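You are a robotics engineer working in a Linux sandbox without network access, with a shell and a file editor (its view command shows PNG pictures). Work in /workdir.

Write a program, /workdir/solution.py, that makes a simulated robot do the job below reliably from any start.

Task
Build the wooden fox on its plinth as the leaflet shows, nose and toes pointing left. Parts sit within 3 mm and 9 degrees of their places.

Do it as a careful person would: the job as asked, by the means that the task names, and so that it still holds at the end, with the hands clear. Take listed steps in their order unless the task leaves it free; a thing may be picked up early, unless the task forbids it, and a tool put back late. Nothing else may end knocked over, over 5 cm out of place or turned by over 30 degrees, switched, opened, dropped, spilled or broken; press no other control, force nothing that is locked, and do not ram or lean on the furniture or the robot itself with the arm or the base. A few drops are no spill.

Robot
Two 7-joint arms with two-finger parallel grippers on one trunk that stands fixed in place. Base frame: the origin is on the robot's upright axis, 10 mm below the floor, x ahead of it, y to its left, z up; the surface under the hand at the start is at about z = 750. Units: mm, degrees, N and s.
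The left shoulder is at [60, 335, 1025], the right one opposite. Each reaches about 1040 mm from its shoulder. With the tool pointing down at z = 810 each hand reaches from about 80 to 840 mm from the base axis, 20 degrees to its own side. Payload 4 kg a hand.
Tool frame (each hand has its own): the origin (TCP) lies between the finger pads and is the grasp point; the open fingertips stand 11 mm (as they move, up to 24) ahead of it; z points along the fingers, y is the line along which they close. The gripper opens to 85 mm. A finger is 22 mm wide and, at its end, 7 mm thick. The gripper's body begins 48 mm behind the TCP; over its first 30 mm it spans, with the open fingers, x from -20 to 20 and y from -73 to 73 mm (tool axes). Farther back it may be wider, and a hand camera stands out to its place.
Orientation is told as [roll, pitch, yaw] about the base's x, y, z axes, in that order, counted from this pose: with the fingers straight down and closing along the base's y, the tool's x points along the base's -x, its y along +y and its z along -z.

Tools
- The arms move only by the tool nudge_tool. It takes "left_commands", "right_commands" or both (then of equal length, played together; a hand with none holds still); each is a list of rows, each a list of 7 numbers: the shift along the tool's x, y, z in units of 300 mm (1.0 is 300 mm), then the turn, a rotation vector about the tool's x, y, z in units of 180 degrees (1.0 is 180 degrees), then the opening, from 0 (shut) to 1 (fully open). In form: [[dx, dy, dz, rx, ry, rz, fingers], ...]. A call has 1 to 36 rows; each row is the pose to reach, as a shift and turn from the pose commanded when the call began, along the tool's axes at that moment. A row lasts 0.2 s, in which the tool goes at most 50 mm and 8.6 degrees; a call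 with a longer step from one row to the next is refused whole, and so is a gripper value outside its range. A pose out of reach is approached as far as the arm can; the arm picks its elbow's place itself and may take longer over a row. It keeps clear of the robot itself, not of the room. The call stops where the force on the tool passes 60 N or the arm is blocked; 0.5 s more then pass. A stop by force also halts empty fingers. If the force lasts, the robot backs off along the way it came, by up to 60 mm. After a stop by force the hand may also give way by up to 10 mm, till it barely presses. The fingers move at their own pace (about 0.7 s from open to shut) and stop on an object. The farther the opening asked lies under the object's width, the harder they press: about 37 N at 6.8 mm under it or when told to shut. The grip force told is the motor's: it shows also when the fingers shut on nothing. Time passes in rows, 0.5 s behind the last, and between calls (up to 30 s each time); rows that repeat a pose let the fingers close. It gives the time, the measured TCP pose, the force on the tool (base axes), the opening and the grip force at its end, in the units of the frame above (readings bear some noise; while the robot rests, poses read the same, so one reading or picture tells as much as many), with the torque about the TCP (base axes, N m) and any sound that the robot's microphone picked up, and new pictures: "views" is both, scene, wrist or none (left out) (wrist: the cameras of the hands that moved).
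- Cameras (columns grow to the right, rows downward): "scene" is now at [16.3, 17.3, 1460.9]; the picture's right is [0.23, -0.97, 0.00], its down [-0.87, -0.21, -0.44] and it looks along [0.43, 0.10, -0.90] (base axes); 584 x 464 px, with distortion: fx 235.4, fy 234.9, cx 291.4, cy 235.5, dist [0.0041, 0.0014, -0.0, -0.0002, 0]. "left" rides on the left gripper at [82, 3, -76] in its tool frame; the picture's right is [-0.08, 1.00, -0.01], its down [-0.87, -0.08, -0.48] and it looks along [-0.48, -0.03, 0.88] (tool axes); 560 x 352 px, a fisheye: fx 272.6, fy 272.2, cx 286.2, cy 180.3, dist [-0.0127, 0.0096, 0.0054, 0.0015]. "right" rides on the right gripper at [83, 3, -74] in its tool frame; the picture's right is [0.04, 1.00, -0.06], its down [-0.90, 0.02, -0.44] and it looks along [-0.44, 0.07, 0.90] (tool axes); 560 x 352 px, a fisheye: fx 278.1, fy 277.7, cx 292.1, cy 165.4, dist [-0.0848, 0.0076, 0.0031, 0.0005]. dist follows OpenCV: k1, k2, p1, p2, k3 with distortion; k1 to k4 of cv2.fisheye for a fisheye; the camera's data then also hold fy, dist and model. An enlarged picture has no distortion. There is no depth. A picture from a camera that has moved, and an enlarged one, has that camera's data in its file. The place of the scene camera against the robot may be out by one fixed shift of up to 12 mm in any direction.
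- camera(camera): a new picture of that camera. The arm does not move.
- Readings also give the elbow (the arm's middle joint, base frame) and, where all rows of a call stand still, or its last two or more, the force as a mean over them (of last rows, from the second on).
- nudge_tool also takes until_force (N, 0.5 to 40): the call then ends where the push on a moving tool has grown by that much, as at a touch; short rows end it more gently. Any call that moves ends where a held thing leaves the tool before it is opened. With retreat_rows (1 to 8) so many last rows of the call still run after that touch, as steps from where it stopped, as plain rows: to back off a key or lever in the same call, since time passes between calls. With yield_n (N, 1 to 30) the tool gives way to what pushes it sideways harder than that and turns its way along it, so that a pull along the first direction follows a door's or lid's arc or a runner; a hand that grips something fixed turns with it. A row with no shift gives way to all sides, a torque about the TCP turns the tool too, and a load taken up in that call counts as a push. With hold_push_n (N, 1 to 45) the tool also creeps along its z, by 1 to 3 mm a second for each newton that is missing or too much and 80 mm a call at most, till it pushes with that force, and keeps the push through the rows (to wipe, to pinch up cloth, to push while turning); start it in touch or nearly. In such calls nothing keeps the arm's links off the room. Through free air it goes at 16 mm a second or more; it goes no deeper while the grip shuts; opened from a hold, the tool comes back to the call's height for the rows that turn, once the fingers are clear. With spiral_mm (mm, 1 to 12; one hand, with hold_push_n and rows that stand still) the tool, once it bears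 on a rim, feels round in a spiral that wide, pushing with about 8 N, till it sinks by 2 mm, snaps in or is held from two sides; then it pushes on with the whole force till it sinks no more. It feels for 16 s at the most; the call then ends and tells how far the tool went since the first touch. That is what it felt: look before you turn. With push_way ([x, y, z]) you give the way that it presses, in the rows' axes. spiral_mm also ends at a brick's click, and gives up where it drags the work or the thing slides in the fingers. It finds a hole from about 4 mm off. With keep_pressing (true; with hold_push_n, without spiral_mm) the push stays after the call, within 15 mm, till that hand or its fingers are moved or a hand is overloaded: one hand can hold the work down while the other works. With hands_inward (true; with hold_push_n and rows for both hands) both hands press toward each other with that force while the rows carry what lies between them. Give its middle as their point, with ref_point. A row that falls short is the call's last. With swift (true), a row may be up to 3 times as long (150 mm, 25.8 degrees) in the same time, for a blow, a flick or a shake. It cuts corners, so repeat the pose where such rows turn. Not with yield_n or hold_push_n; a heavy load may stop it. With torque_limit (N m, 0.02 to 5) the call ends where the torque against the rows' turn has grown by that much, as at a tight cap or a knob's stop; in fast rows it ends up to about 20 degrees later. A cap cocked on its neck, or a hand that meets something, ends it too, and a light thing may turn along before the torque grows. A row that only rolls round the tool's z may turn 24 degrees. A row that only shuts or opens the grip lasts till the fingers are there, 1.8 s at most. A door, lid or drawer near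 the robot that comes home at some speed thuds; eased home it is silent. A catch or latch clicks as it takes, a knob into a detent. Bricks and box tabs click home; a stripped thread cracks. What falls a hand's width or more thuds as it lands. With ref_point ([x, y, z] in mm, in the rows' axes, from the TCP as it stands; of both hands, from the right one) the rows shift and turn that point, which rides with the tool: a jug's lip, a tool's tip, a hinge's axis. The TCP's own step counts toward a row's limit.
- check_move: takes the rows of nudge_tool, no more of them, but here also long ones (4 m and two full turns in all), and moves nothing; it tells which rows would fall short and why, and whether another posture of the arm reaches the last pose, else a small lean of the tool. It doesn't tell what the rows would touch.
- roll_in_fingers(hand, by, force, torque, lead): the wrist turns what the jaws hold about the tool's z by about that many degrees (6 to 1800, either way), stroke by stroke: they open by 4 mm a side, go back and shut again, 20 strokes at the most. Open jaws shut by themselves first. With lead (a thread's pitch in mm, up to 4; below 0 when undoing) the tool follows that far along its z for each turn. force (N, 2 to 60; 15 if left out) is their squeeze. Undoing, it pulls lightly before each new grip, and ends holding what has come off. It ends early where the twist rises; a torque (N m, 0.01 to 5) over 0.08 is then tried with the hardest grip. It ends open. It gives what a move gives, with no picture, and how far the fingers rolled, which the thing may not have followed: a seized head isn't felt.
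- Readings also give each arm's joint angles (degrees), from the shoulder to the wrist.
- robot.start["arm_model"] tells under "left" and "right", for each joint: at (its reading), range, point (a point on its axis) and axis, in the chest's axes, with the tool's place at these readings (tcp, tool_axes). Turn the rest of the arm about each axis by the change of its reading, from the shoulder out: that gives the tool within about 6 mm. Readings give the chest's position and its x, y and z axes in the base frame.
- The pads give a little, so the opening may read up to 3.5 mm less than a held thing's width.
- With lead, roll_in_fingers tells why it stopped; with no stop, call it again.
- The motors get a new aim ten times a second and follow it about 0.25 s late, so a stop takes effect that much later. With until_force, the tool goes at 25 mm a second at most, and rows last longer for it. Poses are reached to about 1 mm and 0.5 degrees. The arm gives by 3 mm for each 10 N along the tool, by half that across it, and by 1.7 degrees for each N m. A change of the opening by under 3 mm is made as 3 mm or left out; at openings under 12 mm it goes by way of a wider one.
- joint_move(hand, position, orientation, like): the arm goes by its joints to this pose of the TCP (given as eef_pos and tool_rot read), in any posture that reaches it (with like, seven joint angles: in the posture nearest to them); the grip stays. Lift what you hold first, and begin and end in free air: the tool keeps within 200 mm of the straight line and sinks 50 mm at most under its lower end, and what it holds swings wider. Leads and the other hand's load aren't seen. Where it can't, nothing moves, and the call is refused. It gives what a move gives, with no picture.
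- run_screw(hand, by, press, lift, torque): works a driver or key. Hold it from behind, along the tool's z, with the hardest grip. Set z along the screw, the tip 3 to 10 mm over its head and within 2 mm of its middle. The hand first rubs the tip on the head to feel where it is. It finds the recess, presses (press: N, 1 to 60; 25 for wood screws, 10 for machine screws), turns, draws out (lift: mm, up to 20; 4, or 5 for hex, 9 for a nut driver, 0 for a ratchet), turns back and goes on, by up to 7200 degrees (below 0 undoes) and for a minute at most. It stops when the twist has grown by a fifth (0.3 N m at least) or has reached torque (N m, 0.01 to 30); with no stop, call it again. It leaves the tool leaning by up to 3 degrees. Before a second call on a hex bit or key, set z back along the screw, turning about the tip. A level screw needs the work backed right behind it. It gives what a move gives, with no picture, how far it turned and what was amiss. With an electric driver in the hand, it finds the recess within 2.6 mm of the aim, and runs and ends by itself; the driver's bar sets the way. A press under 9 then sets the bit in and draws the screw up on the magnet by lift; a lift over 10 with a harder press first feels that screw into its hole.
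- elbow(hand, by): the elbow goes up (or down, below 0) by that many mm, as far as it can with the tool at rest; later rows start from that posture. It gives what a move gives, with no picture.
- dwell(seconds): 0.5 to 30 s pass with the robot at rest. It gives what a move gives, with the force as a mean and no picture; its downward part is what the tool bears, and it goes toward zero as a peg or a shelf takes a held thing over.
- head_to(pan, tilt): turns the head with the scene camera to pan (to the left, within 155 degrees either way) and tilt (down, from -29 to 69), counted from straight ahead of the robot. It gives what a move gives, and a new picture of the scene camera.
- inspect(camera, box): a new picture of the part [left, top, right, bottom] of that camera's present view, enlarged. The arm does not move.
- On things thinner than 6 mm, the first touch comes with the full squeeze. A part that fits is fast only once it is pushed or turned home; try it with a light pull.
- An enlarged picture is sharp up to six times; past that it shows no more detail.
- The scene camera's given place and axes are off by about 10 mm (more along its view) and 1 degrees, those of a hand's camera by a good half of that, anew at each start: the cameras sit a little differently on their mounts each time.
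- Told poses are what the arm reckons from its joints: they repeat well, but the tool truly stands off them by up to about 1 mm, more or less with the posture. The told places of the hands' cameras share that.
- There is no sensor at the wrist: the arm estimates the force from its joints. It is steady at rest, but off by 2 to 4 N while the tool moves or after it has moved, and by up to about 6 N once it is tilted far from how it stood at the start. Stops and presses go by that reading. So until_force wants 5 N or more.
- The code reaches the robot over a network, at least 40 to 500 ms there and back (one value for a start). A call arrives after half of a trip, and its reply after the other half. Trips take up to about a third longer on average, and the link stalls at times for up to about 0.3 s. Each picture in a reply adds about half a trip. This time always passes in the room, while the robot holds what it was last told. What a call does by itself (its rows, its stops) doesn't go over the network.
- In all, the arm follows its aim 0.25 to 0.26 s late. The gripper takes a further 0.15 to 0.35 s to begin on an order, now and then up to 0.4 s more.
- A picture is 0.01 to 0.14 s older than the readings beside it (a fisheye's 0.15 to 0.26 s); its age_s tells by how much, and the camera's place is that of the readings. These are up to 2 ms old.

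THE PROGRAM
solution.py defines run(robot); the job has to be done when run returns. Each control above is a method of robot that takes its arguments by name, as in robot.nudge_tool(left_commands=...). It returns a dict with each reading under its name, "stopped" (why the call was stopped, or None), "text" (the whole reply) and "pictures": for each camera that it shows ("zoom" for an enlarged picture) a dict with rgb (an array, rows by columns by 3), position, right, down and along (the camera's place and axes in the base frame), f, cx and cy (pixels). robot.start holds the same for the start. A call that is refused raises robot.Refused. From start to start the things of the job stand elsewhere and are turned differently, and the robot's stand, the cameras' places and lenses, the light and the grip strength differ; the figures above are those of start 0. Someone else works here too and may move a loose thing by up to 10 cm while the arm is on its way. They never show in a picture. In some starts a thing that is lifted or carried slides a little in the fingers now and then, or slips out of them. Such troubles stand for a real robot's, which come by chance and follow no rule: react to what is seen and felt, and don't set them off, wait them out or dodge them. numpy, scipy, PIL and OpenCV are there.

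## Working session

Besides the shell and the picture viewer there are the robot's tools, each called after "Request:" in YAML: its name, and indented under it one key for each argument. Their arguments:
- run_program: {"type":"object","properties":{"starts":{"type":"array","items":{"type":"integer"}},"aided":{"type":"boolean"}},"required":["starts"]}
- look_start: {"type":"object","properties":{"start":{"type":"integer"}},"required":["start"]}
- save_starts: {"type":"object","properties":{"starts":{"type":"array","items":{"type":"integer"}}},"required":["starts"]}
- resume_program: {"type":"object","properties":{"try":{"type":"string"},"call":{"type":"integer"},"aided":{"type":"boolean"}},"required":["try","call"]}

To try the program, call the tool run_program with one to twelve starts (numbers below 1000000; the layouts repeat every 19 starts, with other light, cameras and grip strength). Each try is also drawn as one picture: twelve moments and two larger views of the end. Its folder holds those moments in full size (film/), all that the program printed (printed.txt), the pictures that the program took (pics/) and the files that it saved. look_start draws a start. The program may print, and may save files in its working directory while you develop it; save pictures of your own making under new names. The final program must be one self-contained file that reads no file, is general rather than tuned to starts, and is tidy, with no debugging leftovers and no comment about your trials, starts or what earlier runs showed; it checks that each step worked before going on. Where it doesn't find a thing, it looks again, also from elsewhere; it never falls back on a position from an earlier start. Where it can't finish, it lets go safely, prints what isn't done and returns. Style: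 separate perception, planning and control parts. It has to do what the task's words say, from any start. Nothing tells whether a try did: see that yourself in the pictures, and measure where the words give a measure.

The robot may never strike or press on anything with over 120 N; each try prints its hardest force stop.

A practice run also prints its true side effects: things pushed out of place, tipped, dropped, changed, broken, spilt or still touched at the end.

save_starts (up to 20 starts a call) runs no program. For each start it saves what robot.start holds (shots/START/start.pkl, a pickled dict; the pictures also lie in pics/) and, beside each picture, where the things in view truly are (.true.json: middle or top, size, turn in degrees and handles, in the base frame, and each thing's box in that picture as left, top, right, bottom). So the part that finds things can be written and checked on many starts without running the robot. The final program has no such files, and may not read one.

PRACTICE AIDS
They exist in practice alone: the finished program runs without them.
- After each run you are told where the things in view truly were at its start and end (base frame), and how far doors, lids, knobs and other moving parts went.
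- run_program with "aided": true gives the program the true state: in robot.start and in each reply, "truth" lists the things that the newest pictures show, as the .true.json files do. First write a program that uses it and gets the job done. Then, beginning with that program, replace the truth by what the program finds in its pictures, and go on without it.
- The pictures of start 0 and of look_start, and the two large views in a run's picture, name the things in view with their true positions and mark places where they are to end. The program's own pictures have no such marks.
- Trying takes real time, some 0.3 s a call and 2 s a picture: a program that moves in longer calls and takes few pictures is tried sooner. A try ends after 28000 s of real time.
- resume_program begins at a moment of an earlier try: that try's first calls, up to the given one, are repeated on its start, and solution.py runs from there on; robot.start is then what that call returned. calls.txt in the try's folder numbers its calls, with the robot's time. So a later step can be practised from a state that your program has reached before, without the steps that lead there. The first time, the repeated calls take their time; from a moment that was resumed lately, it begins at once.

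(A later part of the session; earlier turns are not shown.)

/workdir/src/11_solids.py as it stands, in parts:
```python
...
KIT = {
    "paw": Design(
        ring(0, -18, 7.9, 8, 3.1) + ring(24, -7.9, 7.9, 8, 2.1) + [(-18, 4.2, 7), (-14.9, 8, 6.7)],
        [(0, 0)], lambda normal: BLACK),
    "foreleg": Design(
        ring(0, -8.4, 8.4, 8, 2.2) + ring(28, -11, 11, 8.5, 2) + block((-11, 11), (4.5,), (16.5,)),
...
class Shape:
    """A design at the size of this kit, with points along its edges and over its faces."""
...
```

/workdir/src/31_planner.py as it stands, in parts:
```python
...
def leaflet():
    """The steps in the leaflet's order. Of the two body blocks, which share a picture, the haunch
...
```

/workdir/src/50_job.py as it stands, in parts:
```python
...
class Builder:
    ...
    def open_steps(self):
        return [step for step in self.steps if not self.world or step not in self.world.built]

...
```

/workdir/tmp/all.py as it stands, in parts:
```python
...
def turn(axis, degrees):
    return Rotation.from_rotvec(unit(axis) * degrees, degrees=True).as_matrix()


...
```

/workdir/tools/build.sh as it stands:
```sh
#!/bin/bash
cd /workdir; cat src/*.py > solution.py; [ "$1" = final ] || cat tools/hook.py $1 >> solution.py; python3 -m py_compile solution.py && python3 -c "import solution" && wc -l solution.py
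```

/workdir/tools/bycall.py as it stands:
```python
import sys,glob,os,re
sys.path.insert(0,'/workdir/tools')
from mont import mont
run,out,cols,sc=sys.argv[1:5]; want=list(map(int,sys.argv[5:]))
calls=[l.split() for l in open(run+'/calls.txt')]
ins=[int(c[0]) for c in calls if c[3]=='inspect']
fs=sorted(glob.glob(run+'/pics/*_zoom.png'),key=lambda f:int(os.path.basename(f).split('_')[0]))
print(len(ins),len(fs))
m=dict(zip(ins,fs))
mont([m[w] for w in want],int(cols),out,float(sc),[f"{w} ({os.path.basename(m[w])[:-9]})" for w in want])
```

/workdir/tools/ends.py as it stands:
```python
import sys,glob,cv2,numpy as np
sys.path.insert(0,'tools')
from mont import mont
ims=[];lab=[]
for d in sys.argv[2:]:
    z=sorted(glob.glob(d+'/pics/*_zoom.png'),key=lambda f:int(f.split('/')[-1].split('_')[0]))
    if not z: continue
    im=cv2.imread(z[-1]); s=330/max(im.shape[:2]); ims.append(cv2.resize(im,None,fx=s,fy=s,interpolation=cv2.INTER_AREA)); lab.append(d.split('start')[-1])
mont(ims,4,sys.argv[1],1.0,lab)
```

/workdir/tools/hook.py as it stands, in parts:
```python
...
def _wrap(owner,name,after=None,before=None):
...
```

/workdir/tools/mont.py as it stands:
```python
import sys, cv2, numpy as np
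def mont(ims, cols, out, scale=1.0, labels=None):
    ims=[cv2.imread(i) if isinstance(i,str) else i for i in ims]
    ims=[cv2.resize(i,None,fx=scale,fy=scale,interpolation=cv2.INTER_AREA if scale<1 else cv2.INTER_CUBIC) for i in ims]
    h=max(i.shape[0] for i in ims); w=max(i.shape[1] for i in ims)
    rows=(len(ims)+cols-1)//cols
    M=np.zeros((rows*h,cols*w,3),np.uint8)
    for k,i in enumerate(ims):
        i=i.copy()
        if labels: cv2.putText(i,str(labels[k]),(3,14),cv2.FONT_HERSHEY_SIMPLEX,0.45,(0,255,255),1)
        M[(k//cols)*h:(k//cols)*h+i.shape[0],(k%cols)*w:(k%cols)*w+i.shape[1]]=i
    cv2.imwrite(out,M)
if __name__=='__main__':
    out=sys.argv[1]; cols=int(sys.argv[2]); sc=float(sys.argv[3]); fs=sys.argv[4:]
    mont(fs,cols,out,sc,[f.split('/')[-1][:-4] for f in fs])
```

Request:
run_program:
  starts: [980000,980001,980002,980003,980004,980005,980006,980007,980008,980009,980010,980011]

```text
start 980000: the program ran to its end; ended at 837 s after 586 calls; force stops 0; side effects: none; picture: runs/040_start980000/film.png
truly, at the start (base frame, mm): black paw middle [408.0, 287.0, 755.0], turned 155.0 degrees; black paw middle [424.0, 2.0, 755.0], turned -105.0 degrees; black paw middle [428.0, 83.0, 755.0], turned 171.0 degrees; black paw middle [487.0, -463.0, 737.0], turned -89.0 degrees; foreleg block middle [579.0, 310.0, 757.0], turned -118.0 degrees; foreleg block middle [404.0, 223.0, 757.0], turned 147.0 degrees; thigh block middle [496.0, -366.0, 757.0], turned 172.0 degrees; thigh block middle [468.0, -55.0, 757.0], turned 62.0 degrees; chest block middle [532.0, 171.0, 755.0], turned 163.0 degrees; haunch block middle [676.0, 336.0, 755.0], turned 30.0 degrees; back block middle [676.0, 245.0, 749.0], turned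 40.0 degrees; neck block middle [568.0, 389.0, 746.0], turned 45.0 degrees; fox head middle [581.0, -306.0, 757.0], turned -138.0 degrees; fox ear middle [383.0, 177.0, 746.0], turned 90.0 degrees; fox ear middle [638.0, -391.0, 755.0], turned 142.0 degrees; tail block middle [657.0, -226.0, 763.0], turned -178.0 degrees
truly, at the end (base frame, mm): black paw middle [599.0, 19.0, 776.0], turned -85.0 degrees; black paw middle [636.0, 23.0, 776.0], turned -85.0 degrees; black paw middle [643.0, -58.0, 776.0], turned -85.0 degrees; black paw middle [607.0, -62.0, 776.0], turned -85.0 degrees; foreleg block middle [600.0, 15.0, 802.0], turned -85.0 degrees; foreleg block middle [636.0, 18.0, 802.0], turned 95.0 degrees; thigh block middle [607.0, -64.0, 802.0], turned -84.0 degrees; thigh block middle [644.0, -61.0, 802.0], turned -84.0 degrees; chest block middle [619.0, 10.0, 828.0], turned -85.0 degrees; haunch block middle [626.0, -59.0, 828.0], turned -84.0 degrees; back block middle [622.0, -26.0, 846.0], turned 96.0 degrees; neck block middle [618.0, 29.0, 853.0], turned -85.0 degrees; fox head middle [616.0, 45.0, 879.0], turned -85.0 degrees; fox ear middle [630.0, 32.0, 906.0], turned -85.0 degrees; fox ear middle [604.0, 30.0, 906.0], turned -85.0 degrees; tail block middle [628.0, -81.0, 861.0], turned -84.0 degrees
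tail: the tail is not where it was seen
The fox is built.

start 980001: the program ran to its end; ended at 936 s after 593 calls; force stops 0; side effects: none; picture: runs/040_start980001/film.png
truly, at the start (base frame, mm): black paw middle [346.0, -57.0, 773.0], turned 174.0 degrees; black paw middle [355.0, 143.0, 773.0], turned 83.0 degrees; black paw middle [468.0, -150.0, 773.0], turned -28.0 degrees; black paw middle [322.0, -101.0, 773.0], turned 135.0 degrees; foreleg block middle [385.0, 366.0, 775.0], turned 68.0 degrees; foreleg block middle [334.0, 295.0, 775.0], turned -75.0 degrees; thigh block middle [566.0, -253.0, 775.0], turned -23.0 degrees; thigh block middle [320.0, 36.0, 775.0], turned 94.0 degrees; chest block middle [506.0, 399.0, 773.0], turned -150.0 degrees; haunch block middle [627.0, 68.0, 773.0], turned -56.0 degrees; back block middle [597.0, 314.0, 767.0], turned -125.0 degrees; neck block middle [542.0, -209.0, 773.0], turned -120.0 degrees; fox head middle [427.0, -297.0, 775.0], turned 155.0 degrees; fox ear middle [511.0, 276.0, 773.0], turned 79.0 degrees; fox ear middle [469.0, -348.0, 773.0], turned 110.0 degrees; tail block middle [411.0, 104.0, 780.0], turned -78.0 degrees
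truly, at the end (base frame, mm): black paw middle [498.0, 49.0, 791.0], turned -91.0 degrees; black paw middle [497.0, -25.0, 791.0], turned -91.0 degrees; black paw middle [531.0, 49.0, 791.0], turned -91.0 degrees; black paw middle [530.0, -25.0, 791.0], turned -91.0 degrees; foreleg block middle [498.0, 45.0, 815.0], turned 89.0 degrees; foreleg block middle [531.0, 45.0, 815.0], turned -91.0 degrees; thigh block middle [497.0, -27.0, 815.0], turned -91.0 degrees; thigh block middle [530.0, -27.0, 815.0], turned -91.0 degrees; chest block middle [515.0, 39.0, 839.0], turned -91.0 degrees; haunch block middle [514.0, -24.0, 839.0], turned -91.0 degrees; back block middle [514.0, 6.0, 855.0], turned -91.0 degrees; neck block middle [515.0, 57.0, 861.0], turned -91.0 degrees; fox head middle [515.0, 71.0, 886.0], turned -91.0 degrees; fox ear middle [503.0, 59.0, 910.0], turned -91.0 degrees; fox ear middle [527.0, 59.0, 910.0], turned 89.0 degrees; tail block middle [514.0, -44.0, 869.0], turned -91.0 degrees
paw: the right arm did not get through: stopped in row 4 (right hand): the held thing left the tool; the commanded pose is now the measured one
thigh: the left arm did not get through: stopped in row 3 (left hand): the held thing left the tool; the commanded pose is now the measured one
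The fox is built.

start 980002: the program ran to its end; ended at 693 s after 496 calls; force stops 0; side effects: none; picture: runs/040_start980002/film.png
truly, at the start (base frame, mm): black paw middle [600.0, -28.0, 765.0], turned -52.0 degrees; black paw middle [663.0, 293.0, 765.0], turned -131.0 degrees; black paw middle [475.0, 180.0, 765.0], turned -162.0 degrees; black paw middle [490.0, 18.0, 765.0], turned 136.0 degrees; foreleg block middle [615.0, 383.0, 767.0], turned 27.0 degrees; foreleg block middle [441.0, 255.0, 767.0], turned -119.0 degrees; thigh block middle [669.0, -231.0, 767.0], turned -117.0 degrees; thigh block middle [466.0, -323.0, 758.0], turned -61.0 degrees; chest block middle [500.0, 493.0, 761.0], turned -84.0 degrees; haunch block middle [557.0, -188.0, 765.0], turned 90.0 degrees; back block middle [754.0, 341.0, 759.0], turned 123.0 degrees; neck block middle [644.0, 235.0, 765.0], turned 105.0 degrees; fox head middle [744.0, 234.0, 767.0], turned -35.0 degrees; fox ear middle [680.0, 335.0, 765.0], turned 74.0 degrees; fox ear middle [772.0, -221.0, 765.0], turned 49.0 degrees; tail block middle [691.0, -107.0, 772.0], turned -99.0 degrees
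truly, at the end (base frame, mm): black paw middle [643.0, 144.0, 783.0], turned -88.0 degrees; black paw middle [676.0, 146.0, 783.0], turned -88.0 degrees; black paw middle [646.0, 70.0, 783.0], turned -88.0 degrees; black paw middle [680.0, 72.0, 783.0], turned -88.0 degrees; foreleg block middle [677.0, 141.0, 807.0], turned 92.0 degrees; foreleg block middle [643.0, 139.0, 807.0], turned -88.0 degrees; thigh block middle [646.0, 68.0, 807.0], turned -87.0 degrees; thigh block middle [680.0, 69.0, 807.0], turned -87.0 degrees; chest block middle [661.0, 134.0, 831.0], turned -88.0 degrees; haunch block middle [663.0, 72.0, 831.0], turned -87.0 degrees; back block middle [662.0, 101.0, 848.0], turned 92.0 degrees; neck block middle [660.0, 151.0, 854.0], turned -88.0 degrees; fox head middle [660.0, 166.0, 878.0], turned -88.0 degrees; fox ear middle [672.0, 154.0, 902.0], turned -87.0 degrees; fox ear middle [648.0, 153.0, 902.0], turned 93.0 degrees; tail block middle [664.0, 52.0, 861.0], turned -88.0 degrees
The fox is built.

start 980003: the program ran to its end; ended at 942 s after 544 calls; force stops 0; side effects: none; picture: runs/040_start980003/film.png
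truly, at the start (base frame, mm): black paw middle [483.0, 142.0, 757.0], turned -128.0 degrees; black paw middle [362.0, 391.0, 757.0], turned 3.0 degrees; black paw middle [329.0, -50.0, 757.0], turned -169.0 degrees; black paw middle [464.0, -222.0, 757.0], turned -35.0 degrees; foreleg block middle [390.0, 168.0, 759.0], turned -36.0 degrees; foreleg block middle [512.0, -135.0, 759.0], turned 83.0 degrees; thigh block middle [514.0, -225.0, 759.0], turned -1.0 degrees; thigh block middle [468.0, -128.0, 759.0], turned -50.0 degrees; chest block middle [350.0, 87.0, 757.0], turned 75.0 degrees; haunch block middle [566.0, 376.0, 757.0], turned -107.0 degrees; back block middle [536.0, 233.0, 750.0], turned 55.0 degrees; neck block middle [311.0, 363.0, 757.0], turned 1.0 degrees; fox head middle [635.0, -302.0, 759.0], turned -125.0 degrees; fox ear middle [408.0, 312.0, 757.0], turned 154.0 degrees; fox ear middle [438.0, -266.0, 757.0], turned -164.0 degrees; tail block middle [560.0, -188.0, 766.0], turned -37.0 degrees
truly, at the end (base frame, mm): black paw middle [500.0, 66.0, 778.0], turned -85.0 degrees; black paw middle [507.0, -18.0, 778.0], turned -85.0 degrees; black paw middle [538.0, 69.0, 778.0], turned -85.0 degrees; black paw middle [545.0, -15.0, 778.0], turned -85.0 degrees; foreleg block middle [539.0, 64.0, 806.0], turned -85.0 degrees; foreleg block middle [501.0, 61.0, 806.0], turned 95.0 degrees; thigh block middle [508.0, -20.0, 806.0], turned -85.0 degrees; thigh block middle [546.0, -17.0, 806.0], turned -85.0 degrees; chest block middle [521.0, 56.0, 833.0], turned -85.0 degrees; haunch block middle [527.0, -15.0, 833.0], turned -85.0 degrees; back block middle [524.0, 18.0, 852.0], turned -85.0 degrees; neck block middle [519.0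, 76.0, 859.0], turned -85.0 degrees; fox head middle [518.0, 92.0, 886.0], turned -85.0 degrees; fox ear middle [506.0, 77.0, 914.0], turned -85.0 degrees; fox ear middle [533.0, 79.0, 914.0], turned -84.0 degrees; tail block middle [529.0, -38.0, 867.0], turned -85.0 degrees
The fox is built.

start 980004: the program ran to its end; ended at 1252 s after 723 calls; force stops 0; side effects: none; picture: runs/040_start980004/film.png
truly, at the start (base frame, mm): black paw middle [462.0, 354.0, 765.0], turned -37.0 degrees; black paw middle [339.0, 95.0, 765.0], turned 47.0 degrees; black paw middle [420.0, 159.0, 765.0], turned -71.0 degrees; black paw middle [531.0, -114.0, 765.0], turned -29.0 degrees; foreleg block middle [399.0, 266.0, 767.0], turned 132.0 degrees; foreleg block middle [343.0, 145.0, 767.0], turned 40.0 degrees; thigh block middle [527.0, -326.0, 767.0], turned -111.0 degrees; thigh block middle [377.0, -121.0, 767.0], turned 169.0 degrees; chest block middle [418.0, -374.0, 765.0], turned -43.0 degrees; haunch block middle [326.0, 323.0, 765.0], turned -57.0 degrees; back block middle [668.0, 51.0, 758.0], turned 129.0 degrees; neck block middle [352.0, 239.0, 765.0], turned -158.0 degrees; fox head middle [573.0, 413.0, 767.0], turned -118.0 degrees; fox ear middle [503.0, 143.0, 765.0], turned 32.0 degrees; fox ear middle [600.0, -317.0, 765.0], turned -102.0 degrees; tail block middle [567.0, -189.0, 773.0], turned -112.0 degrees
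truly, at the end (base frame, mm): black paw middle [568.0, 58.0, 785.0], turned -85.0 degrees; black paw middle [575.0, -23.0, 785.0], turned -85.0 degrees; black paw middle [532.0, 55.0, 785.0], turned -85.0 degrees; black paw middle [538.0, -26.0, 785.0], turned -85.0 degrees; foreleg block middle [532.0, 50.0, 811.0], turned -85.0 degrees; foreleg block middle [569.0, 54.0, 811.0], turned 95.0 degrees; thigh block middle [575.0, -26.0, 811.0], turned -85.0 degrees; thigh block middle [539.0, -29.0, 811.0], turned -85.0 degrees; chest block middle [551.0, 45.0, 838.0], turned -85.0 degrees; haunch block middle [557.0, -24.0, 838.0], turned -85.0 degrees; back block middle [554.0, 9.0, 855.0], turned 95.0 degrees; neck block middle [550.0, 65.0, 862.0], turned -85.0 degrees; fox head middle [549.0, 81.0, 888.0], turned -85.0 degrees; fox ear middle [537.0, 66.0, 915.0], turned 95.0 degrees; fox ear middle [563.0, 68.0, 915.0], turned -85.0 degrees; tail block middle [559.0, -45.0, 870.0], turned -85.0 degrees
foreleg: the left arm did not get through: stopped in row 8 (left hand): the held thing left the tool; the commanded pose is now the measured one
chest: the right arm did not get through: stopped in row 8 (right hand): the held thing left the tool; the commanded pose is now the measured one
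neck: the fingers did not get round the neck
ear: the left arm did not get through: stopped in row 7 (left hand): the held thing left the tool; the commanded pose is now the measured one
The fox is built.

start 980005: the program ran to its end; ended at 821 s after 546 calls; force stops 0; side effects: none; picture: runs/040_start980005/film.png
truly, at the start (base frame, mm): black paw middle [425.0, 350.0, 756.0], turned 150.0 degrees; black paw middle [403.0, 424.0, 756.0], turned -104.0 degrees; black paw middle [431.0, -54.0, 756.0], turned 138.0 degrees; black paw middle [388.0, -28.0, 756.0], turned -166.0 degrees; foreleg block middle [483.0, 421.0, 758.0], turned 49.0 degrees; foreleg block middle [428.0, 302.0, 758.0], turned -107.0 degrees; thigh block middle [565.0, -269.0, 758.0], turned 32.0 degrees; thigh block middle [431.0, -231.0, 758.0], turned -105.0 degrees; chest block middle [377.0, 190.0, 755.0], turned -87.0 degrees; haunch block middle [576.0, -341.0, 756.0], turned 138.0 degrees; back block middle [647.0, 218.0, 750.0], turned -66.0 degrees; neck block middle [496.0, 359.0, 756.0], turned -137.0 degrees; fox head middle [645.0, 376.0, 758.0], turned -130.0 degrees; fox ear middle [428.0, 76.0, 756.0], turned 112.0 degrees; fox ear middle [501.0, -331.0, 756.0], turned 108.0 degrees; tail block middle [583.0, -165.0, 764.0], turned -123.0 degrees
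truly, at the end (base frame, mm): black paw middle [564.0, -12.0, 776.0], turned -94.0 degrees; black paw middle [606.0, 65.0, 776.0], turned -94.0 degrees; black paw middle [570.0, 68.0, 776.0], turned -94.0 degrees; black paw middle [600.0, -15.0, 776.0], turned -94.0 degrees; foreleg block middle [570.0, 63.0, 802.0], turned -94.0 degrees; foreleg block middle [606.0, 60.0, 802.0], turned -94.0 degrees; thigh block middle [600.0, -17.0, 802.0], turned -94.0 degrees; thigh block middle [564.0, -15.0, 802.0], turned -94.0 degrees; chest block middle [587.0, 55.0, 828.0], turned -94.0 degrees; haunch block middle [582.0, -12.0, 828.0], turned -94.0 degrees; back block middle [585.0, 20.0, 846.0], turned -94.0 degrees; neck block middle [589.0, 74.0, 852.0], turned -94.0 degrees; fox head middle [590.0, 90.0, 879.0], turned -94.0 degrees; fox ear middle [576.0, 78.0, 905.0], turned -93.0 degrees; fox ear middle [602.0, 75.0, 905.0], turned -94.0 degrees; tail block middle [581.0, -34.0, 861.0], turned -94.0 degrees
ear: the ear is not where it was seen
The fox is built.

start 980006: the program ran to its end; ended at 942 s after 645 calls; force stops 0; side effects: none; picture: runs/040_start980006/film.png
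truly, at the start (base frame, mm): black paw middle [401.0, -6.0, 774.0], turned 125.0 degrees; black paw middle [375.0, -144.0, 774.0], turned 25.0 degrees; black paw middle [495.0, -152.0, 774.0], turned 27.0 degrees; black paw middle [377.0, -240.0, 774.0], turned -145.0 degrees; foreleg block middle [327.0, 249.0, 776.0], turned 86.0 degrees; foreleg block middle [353.0, -8.0, 776.0], turned -120.0 degrees; thigh block middle [422.0, -392.0, 776.0], turned 120.0 degrees; thigh block middle [600.0, -424.0, 776.0], turned 116.0 degrees; chest block middle [542.0, 363.0, 771.0], turned 95.0 degrees; haunch block middle [592.0, -316.0, 774.0], turned 93.0 degrees; back block middle [621.0, 196.0, 767.0], turned 30.0 degrees; neck block middle [476.0, 233.0, 774.0], turned 86.0 degrees; fox head middle [668.0, 130.0, 776.0], turned -169.0 degrees; fox ear middle [447.0, 120.0, 774.0], turned -16.0 degrees; fox ear middle [590.0, -383.0, 774.0], turned -166.0 degrees; tail block middle [619.0, -246.0, 782.0], turned -24.0 degrees
truly, at the end (base frame, mm): black paw middle [546.0, 2.0, 795.0], turned -85.0 degrees; black paw middle [553.0, -82.0, 795.0], turned -85.0 degrees; black paw middle [591.0, -79.0, 795.0], turned -85.0 degrees; black paw middle [584.0, 5.0, 795.0], turned -85.0 degrees; foreleg block middle [547.0, -4.0, 822.0], turned -85.0 degrees; foreleg block middle [584.0, 0.0, 822.0], turned 95.0 degrees; thigh block middle [554.0, -85.0, 822.0], turned -85.0 degrees; thigh block middle [592.0, -81.0, 822.0], turned -85.0 degrees; chest block middle [566.0, -9.0, 849.0], turned -85.0 degrees; haunch block middle [573.0, -80.0, 849.0], turned -85.0 degrees; back block middle [570.0, -46.0, 868.0], turned -85.0 degrees; neck block middle [565.0, 11.0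, 875.0], turned -85.0 degrees; fox head middle [563.0, 28.0, 902.0], turned -84.0 degrees; fox ear middle [551.0, 12.0, 929.0], turned -85.0 degrees; fox ear middle [578.0, 15.0, 929.0], turned 96.0 degrees; tail block middle [575.0, -103.0, 883.0], turned -85.0 degrees
neck: the neck does not go home
The fox is built.

start 980007: the program ran to its end; ended at 1119 s after 631 calls; force stops 0; side effects: none; picture: runs/040_start980007/film.png
truly, at the start (base frame, mm): black paw middle [409.0, 319.0, 758.0], turned -69.0 degrees; black paw middle [426.0, 19.0, 758.0], turned -121.0 degrees; black paw middle [390.0, 21.0, 758.0], turned 78.0 degrees; black paw middle [416.0, -215.0, 758.0], turned 98.0 degrees; foreleg block middle [522.0, 147.0, 760.0], turned 75.0 degrees; foreleg block middle [371.0, 318.0, 760.0], turned -75.0 degrees; thigh block middle [568.0, -287.0, 760.0], turned -80.0 degrees; thigh block middle [391.0, -59.0, 760.0], turned 45.0 degrees; chest block middle [373.0, 154.0, 758.0], turned -128.0 degrees; haunch block middle [641.0, 196.0, 758.0], turned 97.0 degrees; back block middle [685.0, -76.0, 751.0], turned -105.0 degrees; neck block middle [422.0, 229.0, 758.0], turned -157.0 degrees; fox head middle [689.0, -438.0, 760.0], turned 71.0 degrees; fox ear middle [577.0, 177.0, 758.0], turned -22.0 degrees; fox ear middle [680.0, -305.0, 758.0], turned 163.0 degrees; tail block middle [620.0, -237.0, 766.0], turned 113.0 degrees
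truly, at the end (base frame, mm): black paw middle [603.0, -9.0, 777.0], turned -87.0 degrees; black paw middle [607.0, -88.0, 777.0], turned -87.0 degrees; black paw middle [567.0, -10.0, 777.0], turned -87.0 degrees; black paw middle [571.0, -90.0, 777.0], turned -87.0 degrees; foreleg block middle [567.0, -15.0, 803.0], turned 93.0 degrees; foreleg block middle [603.0, -13.0, 803.0], turned -87.0 degrees; thigh block middle [607.0, -91.0, 803.0], turned -87.0 degrees; thigh block middle [571.0, -93.0, 803.0], turned -87.0 degrees; chest block middle [586.0, -21.0, 829.0], turned -88.0 degrees; haunch block middle [589.0, -88.0, 829.0], turned -87.0 degrees; back block middle [587.0, -56.0, 847.0], turned 93.0 degrees; neck block middle [585.0, -2.0, 853.0], turned -88.0 degrees; fox head middle [585.0, 14.0, 879.0], turned -88.0 degrees; fox ear middle [599.0, 1.0, 905.0], turned 93.0 degrees; fox ear middle [573.0, 0.0, 905.0], turned 93.0 degrees; tail block middle [590.0, -110.0, 861.0], turned -87.0 degrees
tip: the right arm did not get through: stopped in row 9 (right hand): the held thing left the tool; the commanded pose is now the measured one
The fox is built.

start 980008: the program ran to its end; ended at 752 s after 536 calls; force stops 0; side effects: none; picture: runs/040_start980008/film.png
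truly, at the start (base frame, mm): black paw middle [378.0, -26.0, 769.0], turned 70.0 degrees; black paw middle [364.0, 192.0, 769.0], turned 7.0 degrees; black paw middle [479.0, -144.0, 769.0], turned 153.0 degrees; black paw middle [333.0, -102.0, 769.0], turned -91.0 degrees; foreleg block middle [475.0, 355.0, 771.0], turned 72.0 degrees; foreleg block middle [341.0, -160.0, 771.0], turned 52.0 degrees; thigh block middle [505.0, -366.0, 771.0], turned -110.0 degrees; thigh block middle [418.0, -132.0, 771.0], turned -121.0 degrees; chest block middle [632.0, -14.0, 769.0], turned -24.0 degrees; haunch block middle [515.0, 244.0, 769.0], turned 11.0 degrees; back block middle [646.0, 126.0, 763.0], turned 112.0 degrees; neck block middle [453.0, 116.0, 769.0], turned -57.0 degrees; fox head middle [653.0, -299.0, 771.0], turned -129.0 degrees; fox ear middle [304.0, 72.0, 753.0], turned -45.0 degrees; fox ear middle [419.0, -292.0, 769.0], turned 38.0 degrees; tail block middle [565.0, -217.0, 777.0], turned -114.0 degrees
truly, at the end (base frame, mm): black paw middle [517.0, 23.0, 788.0], turned -90.0 degrees; black paw middle [517.0, -53.0, 788.0], turned -90.0 degrees; black paw middle [551.0, -53.0, 788.0], turned -90.0 degrees; black paw middle [551.0, 23.0, 788.0], turned -90.0 degrees; foreleg block middle [551.0, 18.0, 813.0], turned 90.0 degrees; foreleg block middle [517.0, 18.0, 813.0], turned 90.0 degrees; thigh block middle [517.0, -56.0, 813.0], turned -90.0 degrees; thigh block middle [551.0, -56.0, 813.0], turned -90.0 degrees; chest block middle [534.0, 12.0, 837.0], turned -90.0 degrees; haunch block middle [534.0, -53.0, 837.0], turned -90.0 degrees; back block middle [535.0, -22.0, 854.0], turned 90.0 degrees; neck block middle [534.0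, 30.0, 860.0], turned -90.0 degrees; fox head middle [534.0, 45.0, 885.0], turned -90.0 degrees; fox ear middle [522.0, 33.0, 910.0], turned -90.0 degrees; fox ear middle [547.0, 32.0, 910.0], turned -90.0 degrees; tail block middle [535.0, -73.0, 868.0], turned -90.0 degrees
The fox is built.

start 980009: the program ran to its end; ended at 966 s after 592 calls; force stops 0; side effects: none; picture: runs/040_start980009/film.png
truly, at the start (base frame, mm): black paw middle [532.0, 251.0, 757.0], turned -158.0 degrees; black paw middle [449.0, 182.0, 757.0], turned -105.0 degrees; black paw middle [516.0, -68.0, 757.0], turned 169.0 degrees; black paw middle [528.0, -152.0, 757.0], turned 123.0 degrees; foreleg block middle [429.0, 121.0, 750.0], turned 91.0 degrees; foreleg block middle [516.0, 115.0, 759.0], turned 49.0 degrees; thigh block middle [511.0, -222.0, 759.0], turned 74.0 degrees; thigh block middle [549.0, -124.0, 759.0], turned -14.0 degrees; chest block middle [604.0, 319.0, 757.0], turned -17.0 degrees; haunch block middle [630.0, -256.0, 757.0], turned 53.0 degrees; back block middle [704.0, 300.0, 751.0], turned 51.0 degrees; neck block middle [411.0, 451.0, 757.0], turned 82.0 degrees; fox head middle [735.0, 142.0, 759.0], turned -15.0 degrees; fox ear middle [517.0, 368.0, 757.0], turned -92.0 degrees; fox ear middle [765.0, -132.0, 757.0], turned 177.0 degrees; tail block middle [685.0, -79.0, 765.0], turned -142.0 degrees
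truly, at the end (base frame, mm): black paw middle [676.0, 74.0, 776.0], turned -83.0 degrees; black paw middle [634.0, 145.0, 776.0], turned -84.0 degrees; black paw middle [642.0, 70.0, 776.0], turned -83.0 degrees; black paw middle [667.0, 149.0, 776.0], turned -84.0 degrees; foreleg block middle [668.0, 144.0, 800.0], turned 96.0 degrees; foreleg block middle [634.0, 140.0, 800.0], turned 96.0 degrees; thigh block middle [643.0, 68.0, 800.0], turned -83.0 degrees; thigh block middle [676.0, 72.0, 800.0], turned -83.0 degrees; chest block middle [652.0, 136.0, 825.0], turned -84.0 degrees; haunch block middle [660.0, 73.0, 825.0], turned -83.0 degrees; back block middle [656.0, 103.0, 841.0], turned -83.0 degrees; neck block middle [651.0, 153.0, 847.0], turned -84.0 degrees; fox head middle [649.0, 168.0, 872.0], turned -84.0 degrees; fox ear middle [662.0, 157.0, 896.0], turned -84.0 degrees; fox ear middle [639.0, 154.0, 896.0], turned 97.0 degrees; tail block middle [662.0, 53.0, 855.0], turned -83.0 degrees
The fox is built.

start 980010: the program ran to its end; ended at 769 s after 525 calls; force stops 0; side effects: none; picture: runs/040_start980010/film.png
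truly, at the start (base frame, mm): black paw middle [302.0, 359.0, 763.0], turned -155.0 degrees; black paw middle [317.0, 303.0, 763.0], turned -63.0 degrees; black paw middle [325.0, -78.0, 763.0], turned -158.0 degrees; black paw middle [458.0, -128.0, 763.0], turned 118.0 degrees; foreleg block middle [284.0, 142.0, 756.0], turned -81.0 degrees; foreleg block middle [464.0, 172.0, 765.0], turned -104.0 degrees; thigh block middle [395.0, -328.0, 765.0], turned -64.0 degrees; thigh block middle [331.0, -306.0, 765.0], turned -147.0 degrees; chest block middle [311.0, 32.0, 763.0], turned 20.0 degrees; haunch block middle [471.0, -310.0, 763.0], turned -37.0 degrees; back block middle [569.0, 175.0, 756.0], turned -167.0 degrees; neck block middle [519.0, -192.0, 763.0], turned -160.0 degrees; fox head middle [641.0, 78.0, 759.0], turned 165.0 degrees; fox ear middle [380.0, 84.0, 763.0], turned -141.0 degrees; fox ear middle [438.0, -385.0, 763.0], turned 100.0 degrees; tail block middle [382.0, 274.0, 771.0], turned 91.0 degrees
truly, at the end (base frame, mm): black paw middle [521.0, 37.0, 782.0], turned -87.0 degrees; black paw middle [485.0, 35.0, 782.0], turned -87.0 degrees; black paw middle [489.0, -45.0, 782.0], turned -87.0 degrees; black paw middle [525.0, -43.0, 782.0], turned -87.0 degrees; foreleg block middle [522.0, 32.0, 808.0], turned 93.0 degrees; foreleg block middle [486.0, 30.0, 808.0], turned 93.0 degrees; thigh block middle [490.0, -47.0, 808.0], turned -87.0 degrees; thigh block middle [525.0, -45.0, 808.0], turned -87.0 degrees; chest block middle [504.0, 25.0, 834.0], turned -88.0 degrees; haunch block middle [508.0, -43.0, 834.0], turned -87.0 degrees; back block middle [506.0, -11.0, 852.0], turned -87.0 degrees; neck block middle [504.0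, 44.0, 858.0], turned -88.0 degrees; fox head middle [503.0, 60.0, 884.0], turned -88.0 degrees; fox ear middle [516.0, 46.0, 910.0], turned 92.0 degrees; fox ear middle [491.0, 46.0, 910.0], turned -88.0 degrees; tail block middle [509.0, -64.0, 866.0], turned -87.0 degrees
The fox is built.

start 980011: the program ran to its end; ended at 826 s after 585 calls; force stops 0; side effects: none; picture: runs/040_start980011/film.png
truly, at the start (base frame, mm): black paw middle [420.0, -273.0, 768.0], turned -23.0 degrees; black paw middle [390.0, 251.0, 768.0], turned -163.0 degrees; black paw middle [338.0, -412.0, 768.0], turned -88.0 degrees; black paw middle [390.0, -189.0, 768.0], turned 137.0 degrees; foreleg block middle [383.0, 115.0, 771.0], turned 32.0 degrees; foreleg block middle [438.0, 84.0, 771.0], turned 5.0 degrees; thigh block middle [596.0, -430.0, 771.0], turned -97.0 degrees; thigh block middle [405.0, -344.0, 771.0], turned -175.0 degrees; chest block middle [467.0, -399.0, 768.0], turned 128.0 degrees; haunch block middle [387.0, -118.0, 768.0], turned 0.0 degrees; back block middle [621.0, 145.0, 762.0], turned 0.0 degrees; neck block middle [531.0, 266.0, 768.0], turned -112.0 degrees; fox head middle [667.0, -79.0, 771.0], turned -121.0 degrees; fox ear middle [394.0, -28.0, 768.0], turned -28.0 degrees; fox ear middle [339.0, -477.0, 768.0], turned -158.0 degrees; tail block middle [569.0, -299.0, 777.0], turned -77.0 degrees
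truly, at the end (base frame, mm): black paw middle [572.0, -153.0, 790.0], turned -96.0 degrees; black paw middle [580.0, -68.0, 790.0], turned -96.0 degrees; black paw middle [534.0, -149.0, 790.0], turned -96.0 degrees; black paw middle [542.0, -64.0, 790.0], turned -96.0 degrees; foreleg block middle [542.0, -69.0, 817.0], turned -96.0 degrees; foreleg block middle [580.0, -73.0, 817.0], turned 84.0 degrees; thigh block middle [572.0, -156.0, 817.0], turned -96.0 degrees; thigh block middle [534.0, -152.0, 817.0], turned -96.0 degrees; chest block middle [561.0, -78.0, 845.0], turned -96.0 degrees; haunch block middle [553.0, -150.0, 845.0], turned -96.0 degrees; back block middle [557.0, -116.0, 864.0], turned -96.0 degrees; neck block middle [563.0, -58.0, 871.0], turned -96.0 degrees; fox head middle [565.0, -41.0, 898.0], turned -96.0 degrees; fox ear middle [577.0, -57.0, 926.0], turned -96.0 degrees; fox ear middle [550.0, -53.0, 926.0], turned 84.0 degrees; tail block middle [551.0, -173.0, 879.0], turned -96.0 degrees
The fox is built.
```

```bash
cd /workdir && python3 tools/ends.py tmp/ends.png runs/040*; cat > tmp/meas.py <<'E'
import sys,glob; import numpy as np
exec(''.join(open(f).read() for f in sorted(glob.glob('/workdir/src/*.py'))))
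names='paw paw paw paw foreleg foreleg thigh thigh chest haunch back neck head ear ear tail'.split()
R={
980000:(-85,"599 19 776 636 23 776 643 -58 776 607 -62 776 600 15 802 636 18 802 607 -64 802 644 -61 802 619 10 828 626 -59 828 622 -26 846 618 29 853 616 45 879 630 32 906 604 30 906 628 -81 861"),
980001:(-91,"498 49 791 497 -25 791 531 49 791 530 -25 791 498 45 815 531 45 815 497 -27 815 530 -27 815 515 39 839 514 -24 839 514 6 855 515 57 861 515 71 886 503 59 910 527 59 910 514 -44 869"),
980002:(-88,"643 144 783 676 146 783 646 70 783 680 72 783 677 141 807 643 139 807 646 68 807 680 69 807 661 134 831 663 72 831 662 101 848 660 151 854 660 166 878 672 154 902 648 153 902 664 52 861"),
980003:(-85,"500 66 778 507 -18 778 538 69 778 545 -15 778 539 64 806 501 61 806 508 -20 806 546 -17 806 521 56 833 527 -15 833 524 18 852 519 76 859 518 92 886 506 77 914 533 79 914 529 -38 867"),
980004:(-85,"568 58 785 575 -23 785 532 55 785 538 -26 785 532 50 811 569 54 811 575 -26 811 539 -29 811 551 45 838 557 -24 838 554 9 855 550 65 862 549 81 888 537 66 915 563 68 915 559 -45 870"),
980005:(-94,"564 -12 776 606 65 776 570 68 776 600 -15 776 570 63 802 606 60 802 600 -17 802 564 -15 802 587 55 828 582 -12 828 585 20 846 589 74 852 590 90 879 576 78 905 602 75 905 581 -34 861"),
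980006:(-85,"546 2 795 553 -82 795 591 -79 795 584 5 795 547 -4 822 584 0 822 554 -85 822 592 -81 822 566 -9 849 573 -80 849 570 -46 868 565 11 875 563 28 902 551 12 929 578 15 929 575 -103 883"),
980007:(-87,"603 -9 777 607 -88 777 567 -10 777 571 -90 777 567 -15 803 603 -13 803 607 -91 803 571 -93 803 586 -21 829 589 -88 829 587 -56 847 585 -2 853 585 14 879 599 1 905 573 0 905 590 -110 861"),
980008:(-90,"517 23 788 517 -53 788 551 -53 788 551 23 788 551 18 813 517 18 813 517 -56 813 551 -56 813 534 12 837 534 -53 837 535 -22 854 534 30 860 534 45 885 522 33 910 547 32 910 535 -73 868"),
980009:(-83,"676 74 776 634 145 776 642 70 776 667 149 776 668 144 800 634 140 800 643 68 800 676 72 800 652 136 825 660 73 825 656 103 841 651 153 847 649 168 872 662 157 896 639 154 896 662 53 855"),
980010:(-87,"521 37 782 485 35 782 489 -45 782 525 -43 782 522 32 808 486 30 808 490 -47 808 525 -45 808 504 25 834 508 -43 834 506 -11 852 504 44 858 503 60 884 516 46 910 491 46 910 509 -64 866"),
980011:(-96,"572 -153 790 580 -68 790 534 -149 790 542 -64 790 542 -69 817 580 -73 817 572 -156 817 534 -152 817 561 -78 845 553 -150 845 557 -116 864 563 -58 871 565 -41 898 577 -57 926 550 -53 926 551 -173 879")}
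steps=leaflet()
def mid(n):
    c=np.vstack([s.corners for s in Shape(n,KIT[n],1).solids]); return (c.min(0)+c.max(0))/2
M=np.array([np.array(s.position)+mid(s.name) for s in steps])
for k,(yaw,t) in R.items():
    T=np.array(t.split(),float).reshape(-1,3)
    def res(v):
        P=M*v[4]@turn(Z,v[3]).T+v[:3]
        return np.array([min((p-q for p,s in zip(P,steps) if s.name==n),key=norm) for n,q in zip(names,T)])
    v0=np.r_[T[:4].mean(0)-turn(Z,yaw)@M[:4].mean(0),yaw,1]
    r=least_squares(lambda v:res(v).ravel(),v0); e=norm(res(r.x),axis=1)
    print(k,'scale %.3f yaw %.1f worst %.1f mm (%s)'%(r.x[4],r.x[3],e.max(),names[e.argmax()]))
E
python3 tmp/meas.py; cat tmp/near.py; python3 tmp/near.py runs/040_start980006 565 11 875 645
```

```text
980000 scale 1.017 yaw -84.7 worst 0.9 mm (paw)
980001 scale 0.929 yaw -90.7 worst 0.8 mm (paw)
980002 scale 0.926 yaw -87.7 worst 1.0 mm (paw)
980003 scale 1.056 yaw -85.3 worst 1.0 mm (ear)
980004 scale 1.018 yaw -85.5 worst 1.0 mm (head)
980005 scale 1.005 yaw -94.3 worst 0.9 mm (tail)
980006 scale 1.051 yaw -84.9 worst 0.9 mm (paw)
980007 scale 1.000 yaw -87.5 worst 1.0 mm (ear)
980008 scale 0.952 yaw -89.9 worst 0.8 mm (tail)
980009 scale 0.937 yaw -83.6 worst 1.3 mm (ear)
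980010 scale 1.000 yaw -87.3 worst 0.9 mm (tail)
980011 scale 1.067 yaw -95.9 worst 1.2 mm (ear)
import sys; sys.path.insert(0,'/workdir/tools')
from evalfind import *
run=sys.argv[1]; c=np.array(sys.argv[2:5],float); hi=int(sys.argv[5]); out=[]
for n,ds in views(run).items():
    for d in ds:
        if d['kind']=='find' and n<hi:
            v=mkview(d)
            if v.inside(v.project(c),15/v.pixel_size(c)): out.append((n,d['cam'][0])); b=mkbench(d)
print(out); print(b.frame[:3,3].round(),b.half.round(),b.low.round(),b.high.round(),'beyond table',b.beyond_table(c).round(1),'board',b.beyond_board(c).round(1))Traceback (most recent call last):
  File "/workdir/tmp/near.py", line 4, in <module>
    for n,ds in views(run).items():
                ~~~~~^^^^^
  File "/workdir/tools/dev.py", line 26, in views
    with open(f'/workdir/runs/{run}/views.pkl','rb') as f:
         ~~~~^^^^^^^^^^^^^^^^^^^^^^^^^^^^^^^^^^^^^^^
FileNotFoundError: [Errno 2] No such file or directory: '/workdir/runs/runs/040_start980006/views.pkl'
```

View /workdir/tmp/ends.png

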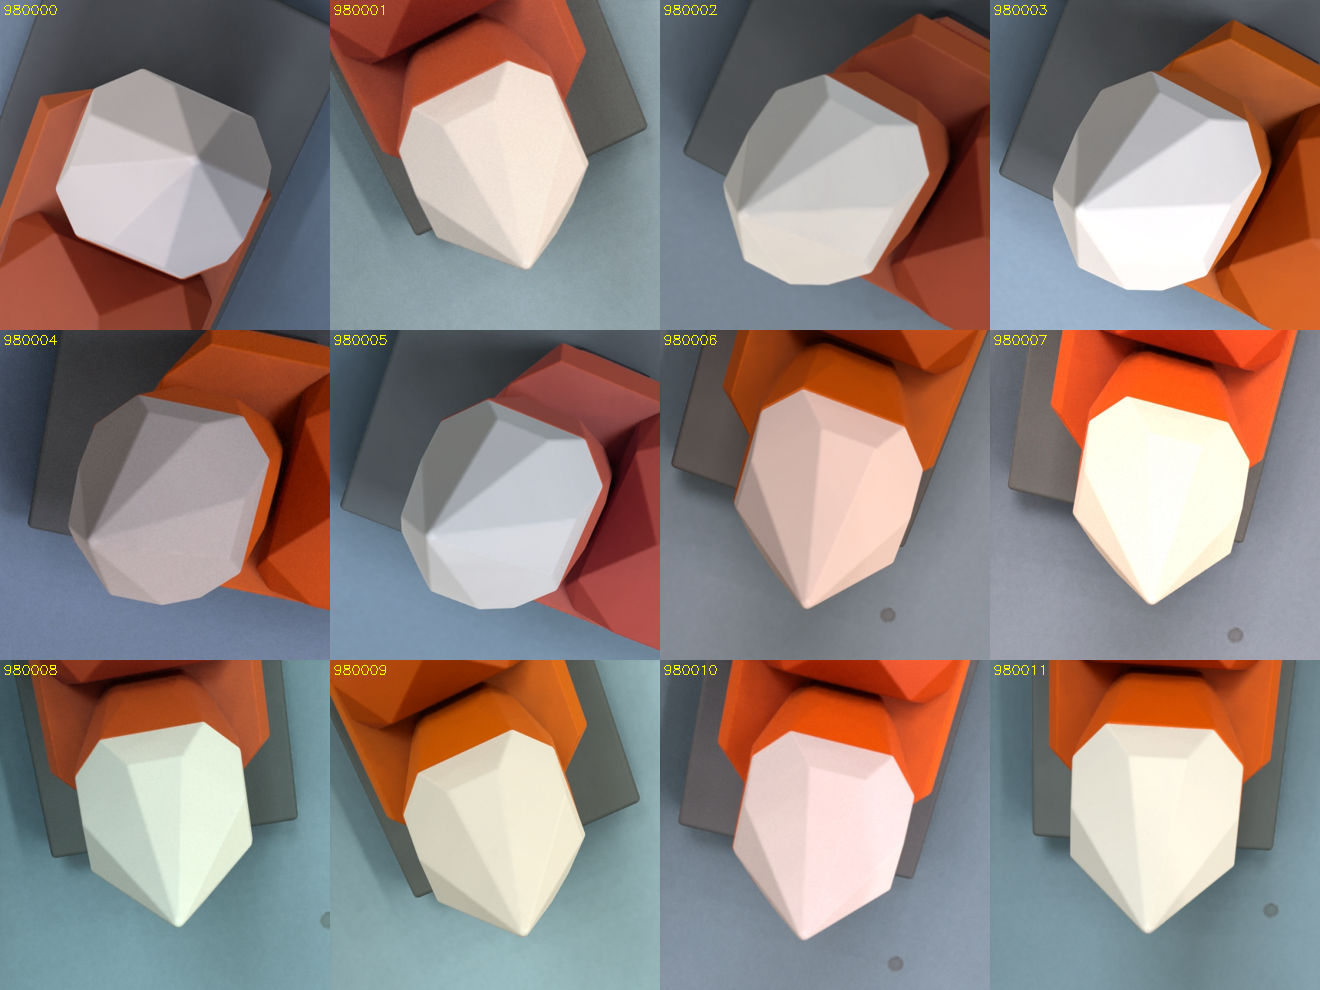

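```bash
cd /workdir && python3 tools/bycall.py runs/040_start980006 tmp/a.png 8 0.28 $(awk '$4=="inspect" && $1>=385 && $1<=505 {print $1}' runs/040_start980006/calls.txt)
```

```text
164 164
```

View /workdir/tmp/a.png

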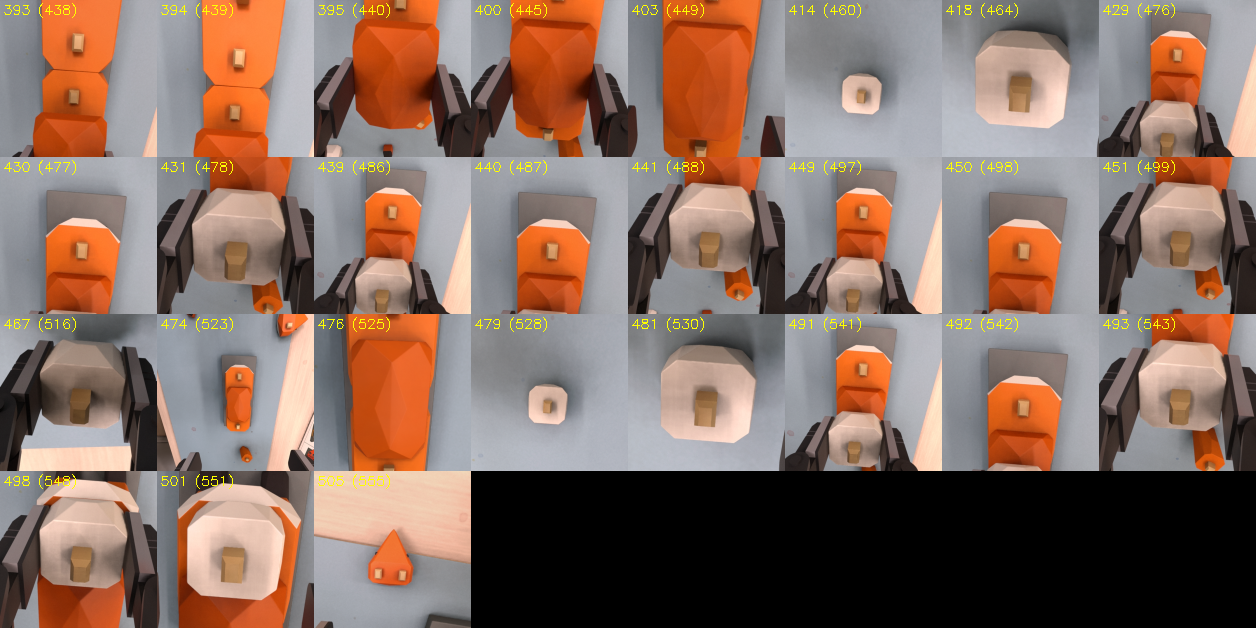

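```bash
cd /workdir && cat > tmp/hook_stop2.py <<'E'

def _stop(self):
    if self.open_steps[0].name=='head': raise RuntimeError('stop after neck')
_wrap(Builder,'attempt',before=_stop)
E
tools/build.sh
```

```text
2171 solution.py
```

Request:
run_program:
  starts: [980006]

```text
start 980006: the program ran to its end; ended at 1111 s after 743 calls; force stops 0; side effects: none; picture: runs/041_start980006/film.png
truly, at the start (base frame, mm): black paw middle [401.0, -6.0, 774.0], turned 125.0 degrees; black paw middle [375.0, -144.0, 774.0], turned 25.0 degrees; black paw middle [495.0, -152.0, 774.0], turned 27.0 degrees; black paw middle [377.0, -240.0, 774.0], turned -145.0 degrees; foreleg block middle [327.0, 249.0, 776.0], turned 86.0 degrees; foreleg block middle [353.0, -8.0, 776.0], turned -120.0 degrees; thigh block middle [422.0, -392.0, 776.0], turned 120.0 degrees; thigh block middle [600.0, -424.0, 776.0], turned 116.0 degrees; chest block middle [542.0, 363.0, 771.0], turned 95.0 degrees; haunch block middle [592.0, -316.0, 774.0], turned 93.0 degrees; back block middle [621.0, 196.0, 767.0], turned 30.0 degrees; neck block middle [476.0, 233.0, 774.0], turned 86.0 degrees; fox head middle [668.0, 130.0, 776.0], turned -169.0 degrees; fox ear middle [447.0, 120.0, 774.0], turned -16.0 degrees; fox ear middle [590.0, -383.0, 774.0], turned -166.0 degrees; tail block middle [619.0, -246.0, 782.0], turned -24.0 degrees
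truly, at the end (base frame, mm): black paw middle [584.0, 5.0, 795.0], turned -85.0 degrees; black paw middle [554.0, -82.0, 795.0], turned -85.0 degrees; black paw middle [546.0, 2.0, 795.0], turned -85.0 degrees; black paw middle [591.0, -78.0, 795.0], turned -85.0 degrees; foreleg block middle [547.0, -4.0, 822.0], turned -85.0 degrees; foreleg block middle [584.0, 0.0, 822.0], turned -85.0 degrees; thigh block middle [554.0, -84.0, 822.0], turned -85.0 degrees; thigh block middle [592.0, -81.0, 822.0], turned -85.0 degrees; chest block middle [566.0, -9.0, 849.0], turned -85.0 degrees; haunch block middle [573.0, -80.0, 849.0], turned -85.0 degrees; back block middle [570.0, -46.0, 868.0], turned -85.0 degrees; neck block middle [564.0, 11.0, 875.0], turned -84.0 degrees; fox head middle [562.0, 27.0, 902.0], turned -84.0 degrees; fox ear middle [550.0, 12.0, 929.0], turned -85.0 degrees; fox ear middle [577.0, 14.0, 929.0], turned 96.0 degrees; tail block middle [575.0, -102.0, 883.0], turned -85.0 degrees
built 17 t 1111.0 wall 1211
```

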